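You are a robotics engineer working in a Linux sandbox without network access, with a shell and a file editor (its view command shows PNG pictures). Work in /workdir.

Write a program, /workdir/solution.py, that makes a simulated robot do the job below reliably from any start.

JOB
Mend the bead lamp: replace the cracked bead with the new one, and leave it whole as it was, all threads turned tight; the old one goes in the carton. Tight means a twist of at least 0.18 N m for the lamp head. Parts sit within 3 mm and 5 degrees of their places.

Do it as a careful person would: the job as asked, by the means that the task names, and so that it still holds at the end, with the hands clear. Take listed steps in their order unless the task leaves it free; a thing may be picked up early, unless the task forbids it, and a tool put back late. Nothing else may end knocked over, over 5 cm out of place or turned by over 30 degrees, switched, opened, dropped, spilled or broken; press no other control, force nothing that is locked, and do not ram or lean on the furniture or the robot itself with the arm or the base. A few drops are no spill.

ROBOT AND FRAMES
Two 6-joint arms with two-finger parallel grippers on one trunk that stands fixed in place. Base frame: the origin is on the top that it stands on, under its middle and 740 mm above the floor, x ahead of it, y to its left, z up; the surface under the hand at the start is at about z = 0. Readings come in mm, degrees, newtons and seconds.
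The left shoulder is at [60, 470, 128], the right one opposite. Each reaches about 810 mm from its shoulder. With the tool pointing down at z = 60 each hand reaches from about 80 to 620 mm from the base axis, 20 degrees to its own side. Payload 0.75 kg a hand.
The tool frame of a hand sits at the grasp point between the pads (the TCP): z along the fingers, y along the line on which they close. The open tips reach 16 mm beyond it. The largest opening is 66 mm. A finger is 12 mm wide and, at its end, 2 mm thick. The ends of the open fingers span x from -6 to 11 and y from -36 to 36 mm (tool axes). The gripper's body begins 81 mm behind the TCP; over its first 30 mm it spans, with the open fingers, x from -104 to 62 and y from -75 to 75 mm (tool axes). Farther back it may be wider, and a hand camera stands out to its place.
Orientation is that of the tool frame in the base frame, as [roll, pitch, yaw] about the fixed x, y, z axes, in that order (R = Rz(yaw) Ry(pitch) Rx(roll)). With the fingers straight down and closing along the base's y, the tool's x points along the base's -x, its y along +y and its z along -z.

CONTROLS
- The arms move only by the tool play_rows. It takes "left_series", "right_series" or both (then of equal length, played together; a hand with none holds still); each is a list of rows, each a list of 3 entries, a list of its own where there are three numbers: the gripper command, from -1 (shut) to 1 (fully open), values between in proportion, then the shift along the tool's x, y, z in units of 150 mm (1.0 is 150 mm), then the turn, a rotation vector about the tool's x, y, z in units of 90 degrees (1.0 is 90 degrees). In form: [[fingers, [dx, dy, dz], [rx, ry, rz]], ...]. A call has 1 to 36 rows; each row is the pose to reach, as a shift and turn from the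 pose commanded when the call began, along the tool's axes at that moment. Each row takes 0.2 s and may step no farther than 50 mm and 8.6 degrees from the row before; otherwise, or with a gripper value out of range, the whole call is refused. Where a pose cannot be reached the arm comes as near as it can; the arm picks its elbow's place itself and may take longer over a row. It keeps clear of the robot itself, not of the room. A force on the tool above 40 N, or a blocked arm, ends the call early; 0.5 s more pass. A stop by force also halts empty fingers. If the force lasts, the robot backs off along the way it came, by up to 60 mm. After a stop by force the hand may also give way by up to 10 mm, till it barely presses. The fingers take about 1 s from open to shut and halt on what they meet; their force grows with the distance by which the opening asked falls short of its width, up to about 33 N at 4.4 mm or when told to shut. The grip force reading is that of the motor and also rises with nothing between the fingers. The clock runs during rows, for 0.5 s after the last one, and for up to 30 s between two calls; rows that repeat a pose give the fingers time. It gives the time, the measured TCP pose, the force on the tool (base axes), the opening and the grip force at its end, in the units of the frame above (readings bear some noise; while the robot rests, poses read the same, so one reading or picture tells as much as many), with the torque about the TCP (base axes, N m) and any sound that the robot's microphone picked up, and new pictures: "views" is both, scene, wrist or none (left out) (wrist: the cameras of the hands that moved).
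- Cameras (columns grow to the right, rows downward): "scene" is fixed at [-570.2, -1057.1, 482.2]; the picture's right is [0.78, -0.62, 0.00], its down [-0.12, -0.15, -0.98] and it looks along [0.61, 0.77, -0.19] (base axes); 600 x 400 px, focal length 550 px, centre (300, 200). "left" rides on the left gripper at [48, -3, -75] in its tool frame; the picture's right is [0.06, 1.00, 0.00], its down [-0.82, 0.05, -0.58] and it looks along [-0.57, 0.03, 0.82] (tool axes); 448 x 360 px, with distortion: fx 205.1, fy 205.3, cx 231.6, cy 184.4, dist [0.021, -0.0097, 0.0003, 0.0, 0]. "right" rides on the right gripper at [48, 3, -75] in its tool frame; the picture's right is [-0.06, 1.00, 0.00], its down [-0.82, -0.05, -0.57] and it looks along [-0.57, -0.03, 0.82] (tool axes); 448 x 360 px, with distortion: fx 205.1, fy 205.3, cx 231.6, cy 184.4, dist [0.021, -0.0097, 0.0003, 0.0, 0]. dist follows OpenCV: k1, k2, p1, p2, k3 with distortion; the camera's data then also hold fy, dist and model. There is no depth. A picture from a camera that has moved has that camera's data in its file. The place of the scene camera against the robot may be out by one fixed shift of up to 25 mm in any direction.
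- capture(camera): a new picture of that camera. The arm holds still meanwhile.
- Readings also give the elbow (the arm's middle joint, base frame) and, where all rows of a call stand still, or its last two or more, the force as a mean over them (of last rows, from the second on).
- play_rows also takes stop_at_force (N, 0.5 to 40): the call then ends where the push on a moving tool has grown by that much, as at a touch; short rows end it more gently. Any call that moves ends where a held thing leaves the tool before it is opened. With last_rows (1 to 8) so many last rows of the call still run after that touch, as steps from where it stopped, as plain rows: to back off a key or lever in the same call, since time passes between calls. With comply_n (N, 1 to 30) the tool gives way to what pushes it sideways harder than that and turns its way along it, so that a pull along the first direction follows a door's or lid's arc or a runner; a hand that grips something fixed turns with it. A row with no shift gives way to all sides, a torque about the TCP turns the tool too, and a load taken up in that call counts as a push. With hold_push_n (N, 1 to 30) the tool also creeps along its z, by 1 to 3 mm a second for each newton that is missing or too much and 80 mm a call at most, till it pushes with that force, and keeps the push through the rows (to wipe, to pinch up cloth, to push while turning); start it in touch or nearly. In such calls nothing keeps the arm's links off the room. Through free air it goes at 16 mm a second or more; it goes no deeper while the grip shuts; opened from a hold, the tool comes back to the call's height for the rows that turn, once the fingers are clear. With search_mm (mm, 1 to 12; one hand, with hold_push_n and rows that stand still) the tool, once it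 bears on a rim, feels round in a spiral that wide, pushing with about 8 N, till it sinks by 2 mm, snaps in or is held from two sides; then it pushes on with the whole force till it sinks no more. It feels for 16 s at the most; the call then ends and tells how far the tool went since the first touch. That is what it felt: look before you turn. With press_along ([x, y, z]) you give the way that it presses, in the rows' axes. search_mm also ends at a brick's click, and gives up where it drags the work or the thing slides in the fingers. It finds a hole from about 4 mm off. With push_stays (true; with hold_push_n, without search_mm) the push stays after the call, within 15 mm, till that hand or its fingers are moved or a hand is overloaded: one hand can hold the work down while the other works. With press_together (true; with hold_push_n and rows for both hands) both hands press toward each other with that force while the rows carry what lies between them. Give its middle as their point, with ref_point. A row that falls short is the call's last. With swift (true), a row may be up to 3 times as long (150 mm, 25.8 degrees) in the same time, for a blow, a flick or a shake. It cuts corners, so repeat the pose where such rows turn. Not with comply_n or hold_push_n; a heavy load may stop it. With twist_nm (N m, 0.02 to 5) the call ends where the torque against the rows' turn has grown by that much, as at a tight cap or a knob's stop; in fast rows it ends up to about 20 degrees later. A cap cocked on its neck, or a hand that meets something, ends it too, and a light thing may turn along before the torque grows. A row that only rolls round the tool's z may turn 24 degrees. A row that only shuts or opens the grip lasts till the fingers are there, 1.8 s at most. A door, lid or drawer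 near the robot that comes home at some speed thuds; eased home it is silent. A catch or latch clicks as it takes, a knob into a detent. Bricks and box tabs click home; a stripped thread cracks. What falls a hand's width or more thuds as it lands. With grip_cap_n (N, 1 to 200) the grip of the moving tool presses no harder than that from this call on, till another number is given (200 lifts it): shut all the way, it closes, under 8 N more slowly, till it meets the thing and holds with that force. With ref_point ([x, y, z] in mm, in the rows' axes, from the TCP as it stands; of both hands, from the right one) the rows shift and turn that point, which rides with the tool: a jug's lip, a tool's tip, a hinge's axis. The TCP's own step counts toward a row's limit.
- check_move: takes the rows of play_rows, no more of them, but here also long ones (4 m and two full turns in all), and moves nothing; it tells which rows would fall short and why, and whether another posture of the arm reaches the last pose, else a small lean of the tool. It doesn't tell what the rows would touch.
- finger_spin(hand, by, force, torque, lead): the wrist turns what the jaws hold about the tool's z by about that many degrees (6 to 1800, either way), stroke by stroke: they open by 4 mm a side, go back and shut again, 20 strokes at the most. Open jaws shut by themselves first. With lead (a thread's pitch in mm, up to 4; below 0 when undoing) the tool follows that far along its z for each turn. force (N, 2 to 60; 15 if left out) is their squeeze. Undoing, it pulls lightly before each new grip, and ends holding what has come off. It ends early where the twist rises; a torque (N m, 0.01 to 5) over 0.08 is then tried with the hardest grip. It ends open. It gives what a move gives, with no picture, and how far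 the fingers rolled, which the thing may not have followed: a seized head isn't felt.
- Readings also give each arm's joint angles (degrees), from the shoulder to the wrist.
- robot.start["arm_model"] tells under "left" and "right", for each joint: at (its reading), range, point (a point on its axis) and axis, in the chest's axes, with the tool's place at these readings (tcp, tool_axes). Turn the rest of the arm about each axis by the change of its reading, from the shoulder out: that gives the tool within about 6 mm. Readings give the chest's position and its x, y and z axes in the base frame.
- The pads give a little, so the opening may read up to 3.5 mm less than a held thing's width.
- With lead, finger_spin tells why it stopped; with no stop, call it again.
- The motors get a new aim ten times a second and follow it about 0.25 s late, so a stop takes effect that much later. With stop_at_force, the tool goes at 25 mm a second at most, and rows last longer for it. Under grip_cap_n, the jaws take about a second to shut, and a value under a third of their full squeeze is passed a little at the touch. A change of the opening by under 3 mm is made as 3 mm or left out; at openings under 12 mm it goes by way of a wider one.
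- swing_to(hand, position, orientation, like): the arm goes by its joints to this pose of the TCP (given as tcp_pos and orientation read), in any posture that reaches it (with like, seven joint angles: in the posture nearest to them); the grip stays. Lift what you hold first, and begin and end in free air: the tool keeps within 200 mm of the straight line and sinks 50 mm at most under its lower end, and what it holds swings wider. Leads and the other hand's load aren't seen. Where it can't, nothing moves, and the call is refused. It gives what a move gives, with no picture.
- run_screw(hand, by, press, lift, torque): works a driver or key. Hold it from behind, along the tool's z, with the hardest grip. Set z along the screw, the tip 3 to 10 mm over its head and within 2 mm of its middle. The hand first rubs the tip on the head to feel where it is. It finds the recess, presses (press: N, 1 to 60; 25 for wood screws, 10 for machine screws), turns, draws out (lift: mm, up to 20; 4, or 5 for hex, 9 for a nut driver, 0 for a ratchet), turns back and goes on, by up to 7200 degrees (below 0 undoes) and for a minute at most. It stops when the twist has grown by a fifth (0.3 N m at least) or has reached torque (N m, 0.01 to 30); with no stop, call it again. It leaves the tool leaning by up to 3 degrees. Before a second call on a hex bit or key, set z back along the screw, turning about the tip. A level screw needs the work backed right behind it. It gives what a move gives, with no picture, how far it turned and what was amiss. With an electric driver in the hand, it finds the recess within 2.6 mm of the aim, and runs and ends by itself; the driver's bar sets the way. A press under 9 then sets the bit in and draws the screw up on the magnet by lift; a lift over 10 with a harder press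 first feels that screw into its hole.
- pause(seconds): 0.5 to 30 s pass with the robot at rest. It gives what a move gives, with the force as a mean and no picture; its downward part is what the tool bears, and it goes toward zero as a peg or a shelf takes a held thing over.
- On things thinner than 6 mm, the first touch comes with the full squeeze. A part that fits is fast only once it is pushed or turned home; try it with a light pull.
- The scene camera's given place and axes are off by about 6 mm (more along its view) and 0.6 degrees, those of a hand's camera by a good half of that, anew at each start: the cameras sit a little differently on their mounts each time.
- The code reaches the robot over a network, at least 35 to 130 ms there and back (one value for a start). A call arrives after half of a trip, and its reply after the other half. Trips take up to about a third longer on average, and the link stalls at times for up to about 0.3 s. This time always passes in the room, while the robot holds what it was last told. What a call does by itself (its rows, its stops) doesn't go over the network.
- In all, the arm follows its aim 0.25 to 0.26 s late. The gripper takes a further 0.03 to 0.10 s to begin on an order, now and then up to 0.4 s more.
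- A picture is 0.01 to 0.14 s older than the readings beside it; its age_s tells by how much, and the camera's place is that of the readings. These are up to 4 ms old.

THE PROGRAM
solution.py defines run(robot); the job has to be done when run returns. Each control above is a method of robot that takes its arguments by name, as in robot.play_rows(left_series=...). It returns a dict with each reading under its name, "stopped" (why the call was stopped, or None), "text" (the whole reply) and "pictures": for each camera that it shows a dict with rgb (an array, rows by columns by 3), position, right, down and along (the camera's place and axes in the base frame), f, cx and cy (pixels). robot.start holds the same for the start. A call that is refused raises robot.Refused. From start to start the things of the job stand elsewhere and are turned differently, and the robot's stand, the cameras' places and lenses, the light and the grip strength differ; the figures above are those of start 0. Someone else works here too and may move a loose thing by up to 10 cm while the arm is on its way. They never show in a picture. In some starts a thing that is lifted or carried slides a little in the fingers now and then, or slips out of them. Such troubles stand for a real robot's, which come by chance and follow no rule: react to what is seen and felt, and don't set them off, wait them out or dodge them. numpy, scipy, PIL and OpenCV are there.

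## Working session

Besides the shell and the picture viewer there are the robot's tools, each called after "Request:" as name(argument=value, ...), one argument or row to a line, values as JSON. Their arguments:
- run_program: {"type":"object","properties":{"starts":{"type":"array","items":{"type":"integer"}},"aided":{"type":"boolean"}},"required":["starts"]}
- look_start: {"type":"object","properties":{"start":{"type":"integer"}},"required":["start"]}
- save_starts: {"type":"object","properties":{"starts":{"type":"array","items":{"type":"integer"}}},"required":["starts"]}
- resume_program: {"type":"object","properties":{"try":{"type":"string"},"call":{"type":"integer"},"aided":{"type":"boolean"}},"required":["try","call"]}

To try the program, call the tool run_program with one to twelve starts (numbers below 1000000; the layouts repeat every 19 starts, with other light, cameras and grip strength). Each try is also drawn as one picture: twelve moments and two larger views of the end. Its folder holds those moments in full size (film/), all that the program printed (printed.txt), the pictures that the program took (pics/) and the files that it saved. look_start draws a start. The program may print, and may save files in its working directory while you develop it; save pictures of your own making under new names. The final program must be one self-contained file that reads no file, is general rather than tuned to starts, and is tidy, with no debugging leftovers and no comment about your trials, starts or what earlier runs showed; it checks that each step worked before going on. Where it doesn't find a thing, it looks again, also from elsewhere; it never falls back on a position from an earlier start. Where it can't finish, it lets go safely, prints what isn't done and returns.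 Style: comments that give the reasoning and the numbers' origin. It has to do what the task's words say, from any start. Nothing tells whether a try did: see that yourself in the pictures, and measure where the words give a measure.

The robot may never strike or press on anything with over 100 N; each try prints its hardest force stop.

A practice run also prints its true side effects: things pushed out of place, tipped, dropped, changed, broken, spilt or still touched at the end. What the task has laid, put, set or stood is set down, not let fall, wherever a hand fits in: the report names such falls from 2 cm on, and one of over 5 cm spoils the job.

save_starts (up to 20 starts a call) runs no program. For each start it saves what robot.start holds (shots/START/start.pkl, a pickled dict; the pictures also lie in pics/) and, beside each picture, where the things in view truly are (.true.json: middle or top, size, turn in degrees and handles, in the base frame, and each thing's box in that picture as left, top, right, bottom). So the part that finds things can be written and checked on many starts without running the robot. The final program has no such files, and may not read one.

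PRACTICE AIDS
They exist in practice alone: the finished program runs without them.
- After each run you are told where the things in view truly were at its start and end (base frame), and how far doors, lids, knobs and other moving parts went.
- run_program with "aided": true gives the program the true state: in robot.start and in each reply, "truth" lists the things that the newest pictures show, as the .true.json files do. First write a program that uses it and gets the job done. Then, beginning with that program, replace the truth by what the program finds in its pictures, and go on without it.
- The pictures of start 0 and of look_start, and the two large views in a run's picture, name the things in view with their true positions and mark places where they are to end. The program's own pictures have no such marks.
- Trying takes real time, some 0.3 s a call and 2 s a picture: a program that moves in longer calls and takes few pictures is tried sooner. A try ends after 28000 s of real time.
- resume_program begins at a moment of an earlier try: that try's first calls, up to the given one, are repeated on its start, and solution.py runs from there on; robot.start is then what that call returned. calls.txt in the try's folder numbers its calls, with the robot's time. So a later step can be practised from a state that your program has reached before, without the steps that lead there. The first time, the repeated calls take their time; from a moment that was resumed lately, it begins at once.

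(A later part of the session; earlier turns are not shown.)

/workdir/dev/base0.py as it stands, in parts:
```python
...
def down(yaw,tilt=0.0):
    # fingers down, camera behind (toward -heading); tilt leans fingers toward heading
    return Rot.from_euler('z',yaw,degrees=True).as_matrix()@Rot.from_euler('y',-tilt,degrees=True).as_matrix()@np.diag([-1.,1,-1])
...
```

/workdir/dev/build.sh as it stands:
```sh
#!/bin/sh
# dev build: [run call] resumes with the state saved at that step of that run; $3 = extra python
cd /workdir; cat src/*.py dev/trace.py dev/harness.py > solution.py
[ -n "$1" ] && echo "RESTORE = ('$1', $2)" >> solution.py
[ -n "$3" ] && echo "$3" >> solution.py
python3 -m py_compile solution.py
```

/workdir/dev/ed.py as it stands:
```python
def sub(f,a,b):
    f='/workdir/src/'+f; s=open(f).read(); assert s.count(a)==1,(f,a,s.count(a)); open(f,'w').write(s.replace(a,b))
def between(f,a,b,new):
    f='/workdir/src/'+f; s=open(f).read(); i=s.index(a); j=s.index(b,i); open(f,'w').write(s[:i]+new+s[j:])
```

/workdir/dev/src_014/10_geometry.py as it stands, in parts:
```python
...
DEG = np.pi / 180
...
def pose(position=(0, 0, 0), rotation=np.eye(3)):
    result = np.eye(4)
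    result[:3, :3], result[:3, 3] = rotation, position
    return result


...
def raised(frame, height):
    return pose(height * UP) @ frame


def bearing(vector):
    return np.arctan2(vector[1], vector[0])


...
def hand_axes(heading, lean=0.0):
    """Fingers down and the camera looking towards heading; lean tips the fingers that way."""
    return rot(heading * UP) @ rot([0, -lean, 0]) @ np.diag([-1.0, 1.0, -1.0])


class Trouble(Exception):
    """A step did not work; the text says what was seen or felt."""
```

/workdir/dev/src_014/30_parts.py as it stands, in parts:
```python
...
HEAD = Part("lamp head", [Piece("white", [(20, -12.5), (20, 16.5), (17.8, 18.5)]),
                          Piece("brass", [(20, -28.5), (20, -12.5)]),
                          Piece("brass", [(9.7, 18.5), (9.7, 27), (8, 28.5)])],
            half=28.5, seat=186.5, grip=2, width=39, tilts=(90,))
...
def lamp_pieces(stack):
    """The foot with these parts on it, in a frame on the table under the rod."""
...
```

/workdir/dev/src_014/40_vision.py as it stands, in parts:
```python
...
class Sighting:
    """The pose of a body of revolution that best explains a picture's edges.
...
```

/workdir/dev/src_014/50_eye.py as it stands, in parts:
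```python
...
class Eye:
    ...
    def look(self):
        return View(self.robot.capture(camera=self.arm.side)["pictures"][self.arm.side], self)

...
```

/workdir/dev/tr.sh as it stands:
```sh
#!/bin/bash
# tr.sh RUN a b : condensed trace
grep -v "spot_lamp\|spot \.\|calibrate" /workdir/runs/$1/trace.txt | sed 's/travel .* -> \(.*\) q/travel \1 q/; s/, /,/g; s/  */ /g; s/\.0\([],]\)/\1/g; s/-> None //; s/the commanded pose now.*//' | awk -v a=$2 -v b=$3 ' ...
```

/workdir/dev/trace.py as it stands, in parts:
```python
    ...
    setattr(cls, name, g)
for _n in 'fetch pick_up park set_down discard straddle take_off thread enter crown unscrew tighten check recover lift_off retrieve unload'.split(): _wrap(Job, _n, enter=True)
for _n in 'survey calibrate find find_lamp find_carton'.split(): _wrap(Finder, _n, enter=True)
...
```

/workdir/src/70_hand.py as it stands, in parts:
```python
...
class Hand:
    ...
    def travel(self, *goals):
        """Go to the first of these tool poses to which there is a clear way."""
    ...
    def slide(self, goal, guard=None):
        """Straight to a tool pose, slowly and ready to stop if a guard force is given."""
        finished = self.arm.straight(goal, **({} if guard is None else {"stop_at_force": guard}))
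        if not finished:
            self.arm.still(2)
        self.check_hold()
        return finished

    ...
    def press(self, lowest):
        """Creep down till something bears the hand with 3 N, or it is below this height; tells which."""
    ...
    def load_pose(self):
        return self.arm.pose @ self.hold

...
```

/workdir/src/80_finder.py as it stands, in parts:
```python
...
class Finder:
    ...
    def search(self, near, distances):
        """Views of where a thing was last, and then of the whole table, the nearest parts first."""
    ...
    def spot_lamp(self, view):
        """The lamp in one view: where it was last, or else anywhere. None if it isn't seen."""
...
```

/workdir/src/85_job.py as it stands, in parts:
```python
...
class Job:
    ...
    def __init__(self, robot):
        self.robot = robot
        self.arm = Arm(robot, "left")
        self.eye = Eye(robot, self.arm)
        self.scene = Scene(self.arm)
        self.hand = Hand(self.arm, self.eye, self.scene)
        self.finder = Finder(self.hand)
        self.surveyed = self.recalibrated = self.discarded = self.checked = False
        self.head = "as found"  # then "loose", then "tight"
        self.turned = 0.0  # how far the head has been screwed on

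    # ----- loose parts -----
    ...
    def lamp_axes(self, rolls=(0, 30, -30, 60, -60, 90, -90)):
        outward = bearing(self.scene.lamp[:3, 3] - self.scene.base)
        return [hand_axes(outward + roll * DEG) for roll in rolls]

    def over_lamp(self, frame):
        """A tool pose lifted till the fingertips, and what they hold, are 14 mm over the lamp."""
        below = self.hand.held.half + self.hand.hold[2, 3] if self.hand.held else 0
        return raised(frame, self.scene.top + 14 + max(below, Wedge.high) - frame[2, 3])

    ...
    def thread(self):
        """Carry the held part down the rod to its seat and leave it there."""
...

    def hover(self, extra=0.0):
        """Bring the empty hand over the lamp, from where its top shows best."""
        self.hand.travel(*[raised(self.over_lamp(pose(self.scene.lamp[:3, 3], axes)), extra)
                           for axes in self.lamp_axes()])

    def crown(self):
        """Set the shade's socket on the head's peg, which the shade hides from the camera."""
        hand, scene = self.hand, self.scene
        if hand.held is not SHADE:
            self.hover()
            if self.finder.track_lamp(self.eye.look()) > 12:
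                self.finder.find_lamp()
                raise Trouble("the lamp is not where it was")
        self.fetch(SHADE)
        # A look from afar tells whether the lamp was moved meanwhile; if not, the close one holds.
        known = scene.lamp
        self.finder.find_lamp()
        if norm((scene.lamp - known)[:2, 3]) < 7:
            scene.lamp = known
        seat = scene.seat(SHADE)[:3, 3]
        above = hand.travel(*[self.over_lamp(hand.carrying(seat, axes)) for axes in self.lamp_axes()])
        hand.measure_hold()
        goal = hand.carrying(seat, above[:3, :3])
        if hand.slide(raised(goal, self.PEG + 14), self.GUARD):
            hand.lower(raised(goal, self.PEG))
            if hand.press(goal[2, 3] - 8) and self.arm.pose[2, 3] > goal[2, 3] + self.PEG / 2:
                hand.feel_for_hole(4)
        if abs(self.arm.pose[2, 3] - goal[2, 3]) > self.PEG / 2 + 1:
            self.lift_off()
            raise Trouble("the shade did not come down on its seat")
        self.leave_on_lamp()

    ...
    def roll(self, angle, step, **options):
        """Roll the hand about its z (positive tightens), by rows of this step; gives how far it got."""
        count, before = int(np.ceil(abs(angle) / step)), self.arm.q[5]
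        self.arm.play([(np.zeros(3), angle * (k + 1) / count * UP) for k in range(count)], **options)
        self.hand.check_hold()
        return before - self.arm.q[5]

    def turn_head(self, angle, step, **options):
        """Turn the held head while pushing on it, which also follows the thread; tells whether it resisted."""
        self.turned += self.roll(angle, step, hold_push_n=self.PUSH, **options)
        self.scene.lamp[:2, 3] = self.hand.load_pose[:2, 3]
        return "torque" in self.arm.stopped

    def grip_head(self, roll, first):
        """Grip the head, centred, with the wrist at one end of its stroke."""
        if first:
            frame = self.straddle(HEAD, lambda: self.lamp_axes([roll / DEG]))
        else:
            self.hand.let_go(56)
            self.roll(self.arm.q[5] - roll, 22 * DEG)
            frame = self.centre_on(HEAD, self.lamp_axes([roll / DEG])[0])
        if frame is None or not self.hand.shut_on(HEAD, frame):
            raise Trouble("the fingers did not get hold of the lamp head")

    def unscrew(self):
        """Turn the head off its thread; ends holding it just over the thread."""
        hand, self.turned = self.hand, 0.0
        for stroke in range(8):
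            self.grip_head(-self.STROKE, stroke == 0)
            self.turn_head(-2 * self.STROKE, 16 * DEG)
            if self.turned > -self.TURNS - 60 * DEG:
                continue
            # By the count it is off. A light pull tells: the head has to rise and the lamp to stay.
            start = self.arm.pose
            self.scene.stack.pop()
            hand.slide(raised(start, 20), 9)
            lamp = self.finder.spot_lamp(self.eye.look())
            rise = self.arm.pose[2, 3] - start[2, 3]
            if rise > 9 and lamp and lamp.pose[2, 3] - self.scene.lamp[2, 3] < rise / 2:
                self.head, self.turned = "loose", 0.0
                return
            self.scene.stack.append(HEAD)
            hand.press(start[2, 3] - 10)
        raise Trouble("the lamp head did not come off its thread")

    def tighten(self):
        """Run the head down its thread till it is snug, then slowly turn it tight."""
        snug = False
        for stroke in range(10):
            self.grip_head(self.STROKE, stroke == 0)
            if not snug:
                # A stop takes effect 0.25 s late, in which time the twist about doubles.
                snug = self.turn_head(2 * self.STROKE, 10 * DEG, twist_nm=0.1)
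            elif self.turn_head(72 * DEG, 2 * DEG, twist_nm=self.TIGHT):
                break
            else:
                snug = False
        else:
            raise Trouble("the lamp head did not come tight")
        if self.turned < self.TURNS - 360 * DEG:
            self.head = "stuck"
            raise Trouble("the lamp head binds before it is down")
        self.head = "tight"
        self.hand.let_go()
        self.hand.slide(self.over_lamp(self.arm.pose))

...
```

```bash
cd /workdir && dev/tr.sh 015_start40 200 420 175 | grep -v "seated . lamp head\|settle\|shut_on lamp head"
```

```text
[201 372] travel [186.2,-9.8,245.5] q [75,33,38,-0,109,-160] at [184.43,-9.97,246.99]
[203 375] slide [186.1,-9.8,192.7] 14.0 -> True at [187.64,-10.78,190.48] F [2.2,-8.7,1.7]
[207 382] turn_head -5.59 0.28 -> False turned -319.48 M -0.06 at [186.61,-6.79,190.69] F [0.5,1.8,9.1] [194,-9,85] t0 -29.0 [194,-9,191] t0
[215 397] turn_head -5.59 0.28 -> False turned -638.67 M -0.06 at [183.92,-14.63,192.5] F [-1.4,-3.1,15.4] [191,-11,85] t0 -27.0 [192,-12,191] t0
[222 410] turn_head -5.59 0.28 -> False turned -958.09 M -0.07 at [184.27,-13.05,192.91] F [-0.7,-1,12.1] [191,-11,85] t0 -27.0 [192,-12,191] t0
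[229 423] turn_head -5.59 0.28 -> False turned -1277.69 M -0.03 at [184.13,-11.16,192.33] F [0.7,2.4,7.4] [191,-11,85] t0 -26.0 [192,-12,191] t0
[230 424] slide [184.1,-11.2,212.3] 9 -> True at [184.35,-11.74,192.93] F [-1.4,7.9,0.2]
[232 425] press 182.33 -> True at [184.22,-11.73,192.79] F [0.6,5.9,11.9]
[238 438] turn_head -5.59 0.28 -> False turned -1596.8 M -0.07 at [183.93,-12.52,195.22] F [0.3,-2,15.9] [191,-12,85] t0 -26.0 [191,-12,191] t1
[239 440] STOP: stopped in row 2 (left hand): the force on the tool changed by as much as was asked; 
[240 441] slide [183.9,-12.5,215.2] 9 -> False at [183.52,-12.52,205.48] F [-1.8,7,-3.8]
[241 441] >> lift_off
[242 442] slide [183.5,-12.5,217.5] 14.0 -> True at [183.9,-14.32,212.07] F [-1.8,7.4,-4.9]
[243 442] measure_hold -> . [-0.03,0.19,4.63] ax [0.03,0,-1] at [183.69,-14.25,207.44] [191,-14,208] t1
[243 442] == step ['cracked bead','disc','spindle'] held lamp head
[243 442] >> park
[243 442] >> set_down [200,600,0] .
[245 449] travel [200.2,599.9,68.1] q [-42,-22,144,0,60,4] at [200.25,596.39,66.54]
[246 449] measure_hold -> . [-0.16,0.21,4.9] ax [0.03,0,-1] at [200.06,596.5,61.64] [205,598,63] t1
[247 451] slide [200.2,599.9,37.4] 14.0 -> True at [199.49,600.47,37.62] F [0.1,-0.2,1]
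[250 456] press 21.4 -> True at [199.31,600.47,32.6] F [1.1,1,1.2]
[252 458] slide [200.3,601.4,89.7] -> True at [201.75,603.69,94.31] F [1.4,-0.7,-2.6]
[253 458] track . lamp head -> True [198.95,600.05,27.83] [-0,-0.01,1] [204,601,29] t0
[253 458] == step ['cracked bead','disc','spindle'] held None
[253 458] >> take_off spindle
[253 458] >> straddle spindle .
[255 466] travel [184.6,-14.3,200.5] q [76,30,51,-0,99,-0] at [184.26,-14.1,205.6]
[258 470] slide [185.1,-15.5,148.3] 14.0 -> True at [186,-14.81,144.36] F [2.3,-8.2,1.7]
[259 470] seated . spindle -> S(0.89 n131 [184.8,-14.1,142.3] ax[0.009,-0.02,1]) [192,-11,141] t0
[262 473] shut_on spindle [184.8,-14.1,142.3] -> True w 48.6
[262 473] >> lift_off
[263 476] STOP: stopped in row 4 (left hand): the held thing left the tool; the commanded pose is now the measured one
[264 477] !! slide the spindle slipped out of the fingers
[264 477] !! lift_off the spindle slipped out of the fingers
[264 477] !! take_off the spindle slipped out of the fingers
[264 477] >> recover
[265 479] >> retrieve spindle [184.6,-13.8,196.8]
[266 480] travel [184.8,-14.1,234.5] q [76,33,39,0,108,-0] at [184.14,-14.53,238.16]
[267 480] perched . spindle [191,-12,141] t0
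[268 482] travel [184.8,-14.1,200.5] q [75,31,51,0,99,0] at [185.26,-14.48,196.62]
[269 482] seated . spindle 0.0 -> S(1.00 n88 [183.8,-13.7,142] ax[0.009,-0.018,1]) [191,-12,141] t0
[269 482] == step ['cracked bead','disc','spindle'] held None
[269 482] >> take_off spindle
[269 482] >> straddle spindle .
[270 483] travel [184.4,-15.7,200.5] q [76,31,51,-0,98,-0] at [184.56,-15.4,199.51]
[272 486] slide [184.4,-15.8,148] 14.0 -> True at [183.78,-15.87,149.9] F [1.8,-7.9,1.4]
[273 486] seated . spindle -> S(0.90 n125 [184,-14,142.4] ax[0.004,-0.021,1]) [191,-12,141] t0
[274 487] shut_on spindle [184,-14,142.4] -> True w 47.6
[274 487] >> lift_off
[275 490] slide [184.1,-15.1,208.7] 14.0 -> True at [184.18,-14.15,210.64] F [-1.6,7.3,-4.4]
[276 490] measure_hold -> . [2.23,0.35,7.4] ax [0.01,0,-1] at [183.93,-12,203.22] [191,-10,202] t0
[276 490] == step ['cracked bead','disc'] held spindle
[276 490] >> park
[276 490] >> set_down [320,620,0] .
[280 501] travel [322.2,620.8,59.4] q [-30,-0,124,-0,57,1] at [324.16,620.14,59.98]
[281 501] measure_hold -> . [1.31,0.18,8.07] ax [0.05,-0.01,-1] at [322.85,619.58,51.92] [327,621,52] t1
[282 503] slide [321.5,620.7,29] 14.0 -> True at [320.39,619.87,28.51] F [-1.1,-0.3,0.2]
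[284 506] press 13.0 -> True at [321.61,620.98,25.26] F [-0.1,0.3,4.8]
[286 509] slide [324,621.6,67.2] -> True at [323.51,622.55,68.56] F [-0.8,0,-2.9]
[287 509] track . spindle -> True [319.39,619.29,16.68] [-0.02,-0.03,1] [324,621,17] t0
[287 509] == step ['cracked bead','disc'] held None
[287 509] >> take_off disc
[287 509] >> straddle disc .
[291 520] travel [184.5,-16,200.5] q [76,32,50,-0,99,-1] at [183.29,-18.2,192.28]
[295 526] slide [185.1,-15.2,127.4] 14.0 -> True at [185.22,-15.51,131] F [-0.3,1.4,0.1]
[296 526] seated . disc -> S(0.89 n133 [184.2,-13.7,115.4] ax[0.003,0.009,1]) [192,-11,115] t0
[298 528] shut_on disc [184.2,-13.7,115.4] -> True w 54.6
[298 528] >> lift_off
[299 532] slide [184.3,-15.5,204.4] 14.0 -> True at [183.48,-15.54,204.54] F [-1.8,8.1,-4]
[300 532] measure_hold -> . [1.82,0.24,11.42] ax [0.01,0,-1] at [183.23,-13.69,193.12] [190,-12,193] t0
[300 532] == step ['cracked bead'] held disc
[300 532] >> park
[300 532] >> set_down [440,620,0] .
[304 544] travel [441.9,620.3,55.4] q [-21,18,100,-0,63,-3] at [443.93,620.53,56.85]
[305 544] measure_hold -> . [1.85,0.19,11.37] ax [-0.01,0,-1] at [441.98,620.14,45.5] [447,623,46] t0
[306 546] slide [441.7,620.3,24.4] 14.0 -> True at [441.2,620.85,24.77] F [0.6,-0.4,0.9]
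[308 549] press 8.39 -> True at [440.32,620.87,19.98] F [0.6,-0.7,0.9]
[310 551] slide [439,620.4,48.8] -> True at [442.32,621.9,51.68] F [0.3,-1,-3.2]
[311 551] track . disc -> True [438.32,620.4,8.82] [0.02,0.01,1] [443,623,9] t0
[311 551] == step ['cracked bead'] held None
[311 551] >> take_off cracked bead
[311 551] >> straddle cracked bead .
[315 563] travel [184.7,-15.7,200.5] q [76,30,52,0,98,-0] at [183.06,-13.08,198.86]
[318 568] slide [184.9,-15.2,98.9] 14.0 -> True at [186.02,-16.24,99.35] F [1,-1.5,2.4]
[319 568] seated . cracked bead -> S(0.78 n130 [184.3,-13.6,83.9] ax[-0.003,-0.002,1]) [192,-11,83] t0
[321 571] shut_on cracked bead [184.3,-13.6,83.9] -> True w 52.5
[321 571] >> lift_off
[322 577] slide [184.6,-15.2,219.9] 14.0 -> True at [184.26,-15.23,218.83] F [-2.7,8.5,-4.8]
[323 577] measure_hold -> . [1.62,0.3,12.93] ax [0.02,0.02,-1] at [184.17,-13.51,205.91] [191,-12,205] t0
[323 577] == step [] held cracked bead
[323 577] >> discard
[323 577] >> fetch cracked bead
[323 577] >> find_carton
[325 581] travel [243.4,-3.5,213.1] q [71,20,66,-6,80,23] at [242.9,-3.88,212.23]
[326 581] match . . . . -> . [184,-172] 25.0 0.97 0.65
[326 581] >> set_down [184,-172,4] .
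[328 586] travel [183.2,-169.2,78] q [79,58,26,-0,76,-0] at [184.67,-170.64,76.6]
[329 586] measure_hold -> . [1.62,0.17,13.21] ax [0.01,0.01,-1] at [185.44,-173.5,63.62] [194,-171,62] t20
[330 587] slide [183.3,-169.1,47.2] 14.0 -> True at [182.97,-167.96,44.77] F [1.6,-8.8,0.8]
[331 589] press 31.18 -> True at [183.01,-169.08,44.62] F [2.9,-9.8,3.4]
[333 591] slide [180.1,-155.5,81.2] -> True at [179.85,-154.32,71.11] F [1.5,-8.5,-0.4]
[334 591] track . cracked bead -> True [184.88,-178.16,29.75] [0,0.01,1] [194,-177,27] t0
[334 591] >> find_carton
[335 594] travel [159,-67.7,243.3] q [80,30,43,-0,90,0] at [159.93,-66.14,248.08]
[336 594] match . . . . -> . [184,-168] 25.0 0.98 0.93
[336 594] == step [] held None
[336 594] >> fetch new bead
[336 594] >> find new bead
[338 599] travel [270,236.1,114.9] q [48,-4,117,0,67,-0] at [270.19,237.12,113.81]
[339 599] >> pick_up new bead False
[340 606] travel [269,237.8,82.8] q [48,-1,121,-0,61,-170] at [269.33,237.88,81.15]
[341 606] track . new bead -> True [269.8,236.67,25.54] [0.73,-0.68,0.11] [277,238,26] t83
[342 608] slide [268.2,237.9,36.5] 14.0 -> True at [267.54,236.19,37.84] F [1.8,-0.6,2.1]
[343 608] track . new bead -> True [269.38,236.3,25.96] [0.73,-0.67,0.12] [277,238,26] t83
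[344 610] shut_on new bead [269.4,236.3,26] -> True w 52.8
[345 612] STOP: stopped in row 4 (left hand): the held thing left the tool; the commanded pose is now the measured one
[346 612] !! slide the new bead slipped out of the fingers
[346 612] !! pick_up the new bead slipped out of the fingers
[346 612] !! fetch the new bead slipped out of the fingers
[346 612] >> recover
[347 614] >> retrieve new bead [270.2,235.8,88.9]
[347 614] >> find new bead
[348 621] travel [268.5,234.6,112.8] q [49,-4,117,-0,67,1] at [267.53,234.78,112.21]
[349 621] == step [] held None
[349 621] >> fetch new bead
[349 621] >> find new bead
[350 623] travel [280.4,249.8,115.1] q [45,-4,118,-0,67,-30] at [281.2,251.16,114]
[351 623] >> pick_up new bead False
[354 630] travel [239.8,261.3,62] q [80,-10,157,-85,46,136] at [240.76,260.66,59.94]
[355 630] track . new bead -> True [283,248.28,25.84] [-0.77,0.63,-0.13] [288,252,26] t83
[356 633] slide [275.8,250.2,34.2] 14.0 -> True at [274.63,250.81,32.79] F [-1.5,2.5,0.9]
[357 633] track . new bead -> True [281.89,249.3,26.31] [-0.79,0.6,-0.13] [288,252,26] t83
[358 635] shut_on new bead [281.9,249.3,26.3] -> True w 52.8
[359 636] slide [275,249.3,92.7] -> True at [275.36,251.87,93.48] F [1.3,1.1,-4.1]
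[360 636] measure_hold -> . [1.06,0.15,9.41] ax [0.65,0.38,-0.66] at [281.93,250.32,86.85] [289,253,86] t84
[360 636] >> park
[360 636] >> set_down [120,680,0] .
[364 648] travel [122.3,687.4,63.5] q [-73,18,113,-2,97,28] at [121.38,687.68,64.43]
[365 648] measure_hold -> . [1.16,0.19,9.72] ax [0.67,0.36,-0.65] at [119.03,680,58.83] [125,681,58] t179
[366 650] slide [122.3,687.7,32.9] 14.0 -> True at [123.22,687.4,32.28] F [0.3,1.2,1]
[368 654] press 16.92 -> True at [123.14,686.94,29.33] F [0.8,3.3,5.2]
[370 656] slide [135.1,719.3,59.6] -> True at [134.85,719.47,60.43] F [-0.7,-4.2,0.9]
[371 656] track . new bead -> True [121.44,679.11,23.42] [0.01,-0.01,1] [127,680,23] t180
[371 656] >> find new bead
[372 659] travel [123.4,678.4,113.3] q [-73,-23,135,0,68,0] at [122.42,677.56,115.96]
[373 659] >> pick_up new bead False
[374 661] travel [122.2,680.4,76.7] q [-73,-18,139,-0,59,0] at [121.56,680.24,75.76]
[375 661] track . new bead -> True [121.59,678.75,23.32] [0,-0,1] [127,680,23] t180
[376 663] slide [122.2,680.7,34.3] 14.0 -> True at [122.03,681.39,34.02] F [0.7,1.1,2.5]
[377 663] track . new bead -> True [121.12,679.17,23.53] [0.02,-0.01,1] [127,680,23] t180
[378 666] shut_on new bead [121.1,679.2,23.5] -> True w 50.4
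[379 667] slide [121.7,680.8,92.6] -> True at [122.8,680.57,95.2] F [0.8,-0.2,-4.2]
[380 667] measure_hold -> . [1.46,0.18,9.56] ax [0.01,-0.01,-1] at [122.28,679.23,85.63] [127,680,85] t180
[380 667] >> thread
[380 667] >> enter
[383 676] travel [222.4,-24.4,218.4] q [72,41,31,0,109,56] at [221.37,-26.21,210.75]
[384 676] measure_hold -> . [1.78,0.21,9.65] ax [0.01,-0.04,-1] at [219.6,-25.35,201.14] [227,-24,200] t177
[385 677] slide [186.8,-12.9,218.3] -> True at [188.6,-15.84,214.22] F [2.4,-9.6,2.5]
[386 678] slide [186.8,-12.9,216.3] -> True at [186.02,-12.46,215.67] F [1.6,-9.8,1.9]
[387 679] slide [186.8,-12.9,213.3] -> True at [186.63,-12.3,214.87] F [0.2,-1.8,0.6]
[388 680] slide [186.8,-12.9,210.3] -> True at [187.01,-12.89,209.49] F [0.7,-2.5,2.1]
[389 680] slide [186.8,-12.9,207.3] -> True at [186.97,-12.71,208.1] F [-1,4.8,-2.6]
[390 681] slide [186.8,-12.9,204.3] -> True at [187.36,-13.05,205.37] F [2.3,-8,0.5]
[391 682] slide [186.8,-12.9,201.3] -> True at [187.16,-12.56,201.5] F [2.1,-9,2.6]
[392 683] slide [186.8,-12.9,198.3] -> True at [187.16,-12.81,198.42] F [1.7,-6.9,1.6]
[393 684] press 194.28 -> False at [187.06,-13.21,186.94] F [1.1,-7.5,3]
[394 689] slide [187.1,-13.2,101.7] 14.0 -> True at [186.38,-13.37,104.22] F [-0.3,-1.7,1.2]
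[397 694] press 87.65 -> True at [186.44,-13.33,96.82] F [-2.2,2,3.8]
[399 697] slide [186.5,-13.2,200.5] -> True at [186.97,-12.66,202.26] F [-2.1,6.1,-2.4]
[400 697] seated . new bead 0.0 -> S(0.91 n68 [184,-12.4,85.5] ax[0.001,-0,1]) [192,-11,83] t180
[400 697] == step ['new bead'] held None
[400 697] >> fetch disc
[400 697] >> find disc
[404 708] travel [438.5,618.2,100.3] q [-21,13,97,0,69,1] at [440.52,619.1,100.09]
[405 708] >> pick_up disc False
[406 709] travel [440.7,621.4,50.7] q [-22,18,101,0,61,-1] at [440.09,620.99,50.77]
[407 709] track . disc -> True [438.62,620.49,9.21] [0.04,0.01,1] [443,623,9] t0
[408 711] slide [440.5,621.2,20.2] 14.0 -> True at [440.96,621.4,20.69] F [0.7,0,1.9]
[409 711] track . disc -> True [438.42,620.55,8.62] [0.02,0,1] [443,623,9] t0
[410 713] shut_on disc [438.4,620.5,8.6] -> True w 53.8
[411 714] slide [440.5,621.2,79.7] -> True at [440.03,620.73,78.31] F [0.1,-0.1,-3.9]
[412 714] measure_hold -> . [1.95,0.27,11.33] ax [-0.02,0,-1] at [438.08,620.29,66.99] [443,623,67] t0
[412 714] >> thread
[412 714] >> enter
[416 727] travel [193.9,-51,206] q [76,47,21,-0,112,0] at [193.02,-51.62,201.62]
[417 727] measure_hold -> . [2.03,0.31,11.28] ax [0.01,0,-1] at [192.84,-49.58,190.34] [200,-48,190] t0
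[418 728] slide [184.6,-14.9,206.4] -> True at [186.3,-14.95,201.86] F [1.5,-9.8,2.8]
[419 729] slide [184.6,-14.9,204.4] -> True at [183.86,-14.96,204.13] F [2.4,-8.7,1.8]
[420 730] slide [184.6,-14.9,201.4] -> True at [183.71,-15.17,201.56] F [2.4,-8.5,1.8]
```

```bash
cd /workdir && cat > /tmp/e.py <<'E'
exec(open('dev/ed.py').read())
between('85_job.py','    def turn_head(self','    def grip_head(','''    def turn_head(self, angle, step, **options):
        """Turn the held head while pushing on it, which also follows the thread; tells whether it resisted."""
        # Off its thread the head is loose on the rod's top, and a firm push would tip it.
        threaded = min(self.turned, self.turned + angle) > 90 * DEG
        self.turned += self.roll(angle, step, hold_push_n=self.PUSH if threaded else 3, **options)
        self.scene.lamp[:2, 3] = self.hand.load_pose[:2, 3]
        return "torque" in self.arm.stopped

''')
between('85_job.py','    def unscrew(self','    def tighten(','''    def comes_off(self):
        """Pull lightly on the held head: it has to rise, and the lamp to stay down."""
        hand, start = self.hand, self.arm.pose
        while hand.slide(raised(start, 20), 9) and 2 < self.arm.pose[2, 3] - start[2, 3] < 12:
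            start = start
        lamp = Sighting(self.eye.look(), lamp_pieces(self.scene.stack[:-1]), self.scene.lamp, (3, 8, 1 * DEG))
        return False

    def unscrew(self):
        """Turn the head off its thread; ends holding it just over the thread."""
        for stroke in range(8):
            self.grip_head(-self.STROKE, stroke == 0)
            if self.turned < -60 * DEG and self.comes_off():
                self.head, self.turned = "loose", 0.0
                return
            self.turn_head(-2 * self.STROKE, 16 * DEG)
        raise Trouble("the lamp head did not come off its thread")

''')
between('85_job.py','    def comes_off(self','    def unscrew(','''    def comes_off(self):
        """Pull lightly on the held head: it has to rise, and the lamp to stay down."""
        hand, scene, start = self.hand, self.scene, self.arm.pose
        scene.stack.pop()
        if hand.slide(raised(start, 18), 12) and self.arm.pose[2, 3] < start[2, 3] + 14:
            hand.slide(raised(start, 18), 12)
        lamp = self.finder.spot_lamp(self.eye.look())
        rise = self.arm.pose[2, 3] - start[2, 3]
        if rise > 9 and lamp and lamp.pose[2, 3] - scene.lamp[2, 3] < rise / 2:
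            return True
        scene.stack.append(HEAD)
        hand.press(start[2, 3] - 10)
        return False

''')
sub('85_job.py','''        self.head = "as found"  # then "loose", then "tight"
        self.turned = 0.0  # how far the head has been screwed on
''','''        self.head = "as found"  # then "loose", and at last "tight" (or "stuck", and off again)
        self.turned = self.TURNS  # how far the head is screwed on
''')
between('85_job.py','    def hover(self','    def crown(','''    def hover(self, extra=0.0):
        """Bring the empty hand over the lamp, from where its top shows best; leaning adds reach."""
        place = self.scene.lamp[:3, 3]
        options = self.lamp_axes() + [hand_axes(bearing(place - self.scene.base), lean * DEG) for lean in (12, 25)]
        self.hand.travel(*[raised(self.over_lamp(pose(place, axes)), extra) for axes in options])

''')
s=open('dev/trace.py').read()
s=s.replace("retrieve unload'","retrieve unload comes_off'")
open('dev/trace.py','w').write(s)
E
python3 /tmp/e.py; cat > /tmp/b.py <<'E'
import re,glob,sys,numpy as np
np.set_printoptions(precision=1,suppress=True,linewidth=200)
n=0;srch=0
for f in sorted(glob.glob('runs/%s_*/trace.txt'%sys.argv[1])):
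    T=open(f).read().split('\n'); held=None
    for i,l in enumerate(T):
        if '>> fetch' in l: held=l.split('fetch ')[1]
        if re.search(r'\] +press ',l):
            # the run of unguarded slides before it
            j=i-1; S=[]
            while re.search(r'slide (\[.*?\]) -> True at (\[.*?\])',T[j]):
                m=re.search(r'slide (\[.*?\]) -> True at (\[.*?\])',T[j]); S.insert(0,(np.array(eval(m[1])),np.array(eval(m[2])))); j-=1
            if len(S)<4: continue
            k=[round(a[0][2]-b[0][2]) for a,b in zip(S,S[1:])].index(3); rim=S[k][0]-[0,0,12]
            out=' '.join('%.1f/%.0f'%(np.hypot(*(a-g)[:2]),a[2]-rim[2]) for g,a in S[k:])
            for l2 in T[i:i+4]:
                m2=re.search(r'(press|feel_for_hole).* at (\[.*?\])',l2)
                if m2: out+=' %s %s'%(m2[1][:5],np.array(eval(m2[2]))-rim)
                elif 'STOP' not in l2: break
            n+=1; srch+='feel' in out
            if len(sys.argv)>2 or 'feel' in out: print(f[9:16],l.split()[0],held,out)
print(n,'entries',srch,'searches')
E
cp /tmp/b.py dev/entries.py; python3 dev/entries.py 015 all
```

```text
start20 [171 new bead 1.0/12 0.4/7 0.3/6 1.3/5 0.1/0 0.4/-4 0.4/-5 press [  0.1   0.3 -14.8]
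start20 [200 disc 0.6/11 0.7/9 0.5/7 0.2/2 0.7/0 0.1/-4 0.3/-6 press [ -0.2  -0.2 -11.6]
start20 [229 spindle 0.9/13 1.0/9 0.9/5 0.2/4 0.4/-1 0.6/-3 0.5/-5 press [ -0.1  -0.3 -10.3]
start20 [256 lamp head 0.4/12 0.7/9 0.5/6 0.7/2 0.3/-1 1.2/-3 0.7/-5 press [ 0.  -0.2 -9.3]
start20 [319 shade 0.2/11 0.2/10 0.4/6 0.4/3 0.1/0 0.6/-4 0.2/-6 press [-0.3  0.2 -7.3]
start24 [177 new bead 0.5/12 0.6/9 1.3/6 0.9/1 0.8/1 1.3/-3 0.7/-5 press [ -0.6   0.3 -15.6]
start24 [207 disc 1.2/11 0.8/9 0.9/6 0.8/4 0.7/-1 0.9/-4 0.2/-5 press [ -0.4   0.  -14.8]
start24 [237 spindle 0.9/12 1.0/8 0.1/8 0.7/2 0.4/1 0.3/-1 1.5/-8 press [  0.4  -1.7 -11.4]
start24 [269 lamp head 1.1/10 0.6/11 0.4/5 0.5/3 0.3/-0 0.5/-2 0.2/-6 press [ 0.2 -0.2 -7.9]
start24 [335 shade 1.2/10 0.1/10 0.6/6 0.5/2 0.1/1 0.4/-4 0.4/-5 press [-0.1  0.2 -7.3]
start31 [170 new bead 1.0/12 0.7/10 0.6/6 0.6/2 1.0/-0 0.2/-2 0.4/-6 press [  0.   -0.1 -11.3]
start31 [201 disc 2.3/12 0.8/9 0.7/6 0.8/4 0.3/0 0.8/-3 0.1/-7 press [  0.5  -0.4 -11.9]
start31 [234 spindle 1.0/12 0.5/9 0.3/7 0.5/3 0.2/0 0.5/-2 0.8/-6 press [  0.5  -0.7 -12.4]
start31 [266 lamp head 1.1/12 0.5/9 0.7/7 0.3/3 0.3/0 0.5/-2 0.6/-7 press [-0.6 -0.6 -9.6]
start31 [328 shade 0.7/12 0.2/9 0.5/5 0.4/2 0.2/2 0.4/-2 0.4/-7 press [ 0.3  0.2 -7.1]
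start38 [190 new bead 0.7/12 0.6/9 0.3/7 1.5/3 0.5/-0 0.2/-2 0.2/-6 press [ -0.    0.  -13.1]
start38 [221 disc 1.6/12 0.7/10 0.7/6 1.1/2 0.7/1 0.5/-3 0.2/-7 press [ -0.2   0.1 -10.4]
start38 [256 spindle 0.7/14 0.6/8 0.3/6 1.4/3 0.3/1 1.6/-2 1.8/-6 press [  0.   -1.7 -11.8]
start38 [288 lamp head 1.1/13 1.8/8 1.4/6 1.2/3 1.4/-1 0.1/-4 0.2/-6 press [-0.6 -0.3 -9.1]
start38 [353 shade 0.7/11 0.2/11 0.2/8 0.8/2 0.7/1 0.5/-4 0.5/-7 press [-0.2 -0.3 -7.3]
start40 [393 new bead 0.9/11 0.6/11 0.2/5 0.3/4 0.6/1 0.5/-3 0.4/-6 press [  0.3  -0.3 -17.4]
start40 [426 disc 0.7/12 0.9/9 0.4/7 0.4/5 0.6/1 0.2/-4 0.4/-6 press [  0.   -0.2 -19.5]
start40 [458 spindle 0.5/12 0.8/10 0.1/7 0.8/3 0.5/0 0.8/-1 1.0/-8 press [  0.3  -0.1 -19.2]
start40 [487 lamp head 0.1/12 0.7/9 0.3/6 1.1/4 0.4/-1 0.6/-1 0.2/-6 press [-0.2  0.2 -9.7]
start44 [200 new bead 0.9/12 1.5/10 0.4/5 0.5/4 0.1/1 0.5/-3 0.2/-7 press [  0.   -0.3 -12.8]
start44 [234 disc 1.1/13 1.6/7 0.5/5 1.2/5 0.8/-1 1.0/-1 0.8/-6 press [ -0.7  -0.3 -11.1]
start44 [269 spindle 1.1/13 0.9/10 0.4/5 1.0/2 0.6/0 1.2/-1 1.6/-5 press [  0.2  -1.4 -10.9]
start44 [301 lamp head 0.3/12 0.8/10 0.5/6 0.6/3 0.2/-1 0.6/-2 0.6/-5 press [ 0.4 -0.8 -9.2]
start44 [367 shade 0.5/12 0.5/9 1.0/7 1.3/2 0.3/-1 0.2/-2 0.1/-6 press [-0.1  0.2 -6.9]
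start46 [175 new bead 0.5/12 0.5/9 0.8/9 0.2/2 1.2/0 0.3/-2 0.4/-6 press [  0.3   0.3 -13.6]
start46 [206 disc 0.7/12 0.4/7 0.5/7 0.3/6 1.8/0 1.2/-4 0.4/-6 press [  0.2  -0.2 -13.3]
start46 [236 spindle 1.0/12 0.7/11 0.4/7 0.6/2 0.9/0 0.9/-1 0.9/-7 press [  0.7  -0.5 -10.4]
start46 [268 lamp head 1.5/11 0.9/11 1.1/7 1.8/1 1.2/1 1.6/-1 0.9/-7 press [-0.3 -1.  -9.3]
start46 [335 shade 0.8/11 0.9/10 0.6/9 0.3/2 0.4/-0 0.6/-3 0.5/-7 press [-0.1 -0.3 -6.9]
start48 [171 new bead 0.4/12 1.2/10 0.3/6 1.3/2 0.5/2 0.7/-4 0.4/-6 press [ -0.4  -0.1 -13.8]
start48 [200 disc 0.6/11 1.9/10 1.3/5 0.8/3 1.0/1 0.2/0 0.6/-10 press [  0.1  -0.9 -15.2]
start48 [226 spindle 0.9/12 0.6/9 0.3/6 0.8/2 0.2/0 0.5/-3 0.6/-5 press [  0.6  -0.5 -11.4]
start48 [256 lamp head 0.7/12 0.4/8 1.3/5 1.2/2 0.7/-1 1.4/-0 0.7/-6 press [-0.4 -0.8 -9.5]
start48 [323 shade 1.3/13 0.3/9 0.3/7 0.7/3 0.1/-1 0.3/-3 0.2/-7 press [-0.2 -0.1 -6.9]
start51 [183 new bead 0.6/11 0.4/8 0.6/6 0.6/4 0.6/-0 0.6/-1 1.5/-9 press [ -1.1  -1.  -12.7]
start51 [214 disc 0.4/11 0.2/9 0.1/7 1.2/3 1.2/-1 0.4/-3 0.4/-7 press [ -0.4   0.1 -10.3]
start51 [244 spindle 0.4/12 0.3/10 0.4/5 0.3/2 1.2/1 1.0/-3 1.1/-5 press [  0.6  -1.  -10.6]
start51 [276 lamp head 0.7/10 2.0/10 1.0/7 1.3/3 1.5/-1 1.0/-1 0.5/-7 press [ 0.1 -0.9 -9.5]
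start51 [340 shade 0.8/12 0.6/8 0.4/5 0.4/4 0.2/0 0.7/-3 0.1/-6 press [ 0.   0.3 -7.2]
start54 [173 new bead 0.6/12 0.2/10 0.6/5 0.9/3 0.5/0 0.3/-3 0.1/-5 press [  0.1   0.1 -10.7]
start54 [209 disc 0.4/13 0.6/9 0.2/5 1.0/2 0.6/0 0.3/-3 0.4/-6 press [  0.3  -0.  -13.7]
start54 [239 spindle 0.7/13 0.4/10 0.6/5 0.3/2 0.3/-0 1.0/-3 0.9/-5 press [  0.8  -0.6 -12.4]
start54 [271 lamp head 0.7/12 0.8/9 0.2/5 0.5/4 0.5/-1 0.3/-3 0.7/-5 press [ 0.3 -0.9 -9.5]
start54 [336 shade 0.1/12 1.3/10 0.3/6 0.5/4 0.1/1 0.4/-4 0.3/-7 press [ 0.2  0.2 -7. ]
start55 [171 new bead 1.6/12 1.1/8 1.0/6 0.7/3 0.4/-1 0.1/-3 0.3/-6 press [ -0.2   0.  -11.7]
start55 [201 disc 0.7/12 0.3/9 0.5/6 0.9/3 0.2/-0 0.9/-3 0.6/-6 press [  1.3  -0.5 -12.2]
start55 [230 spindle 1.6/12 0.5/9 0.7/6 0.1/2 0.1/1 1.2/-3 1.3/-6 press [ -0.7  -0.4 -10.1]
start55 [261 lamp head 0.8/10 0.7/9 1.3/6 0.4/3 0.3/-0 0.8/-3 0.7/-7 press [-0.2 -0.8 -9.4]
start55 [324 shade 0.7/12 0.1/9 0.6/6 1.0/3 0.3/1 0.4/-3 0.4/-7 press [ 0.3 -0.3 -7. ]
start56 [177 new bead 0.3/12 0.4/7 0.9/7 1.0/3 0.6/1 0.9/-4 0.3/-5 press [  0.3   0.2 -13.7]
start56 [208 disc 0.7/11 0.7/10 0.7/7 0.7/1 0.8/1 0.1/-4 0.8/-6 press [  0.2  -0.8 -12.4]
start56 [238 spindle 0.3/11 0.7/8 0.9/7 0.6/2 0.5/1 1.2/-2 1.3/-6 press [  0.8  -0.8 -11.2]
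start56 [273 lamp head 0.2/13 0.0/7 0.6/5 0.4/5 1.1/-1 0.3/-2 0.9/-7 press [ 0.5 -0.7 -8.9]
start56 [341 shade 0.3/10 0.6/10 0.2/5 0.3/3 0.7/1 1.3/-5 0.5/-6 press [-0.4  0.2 -6.9]
59 entries 0 searches
```

```bash
cd /workdir && dev/build.sh
```

```text
(no output)
```

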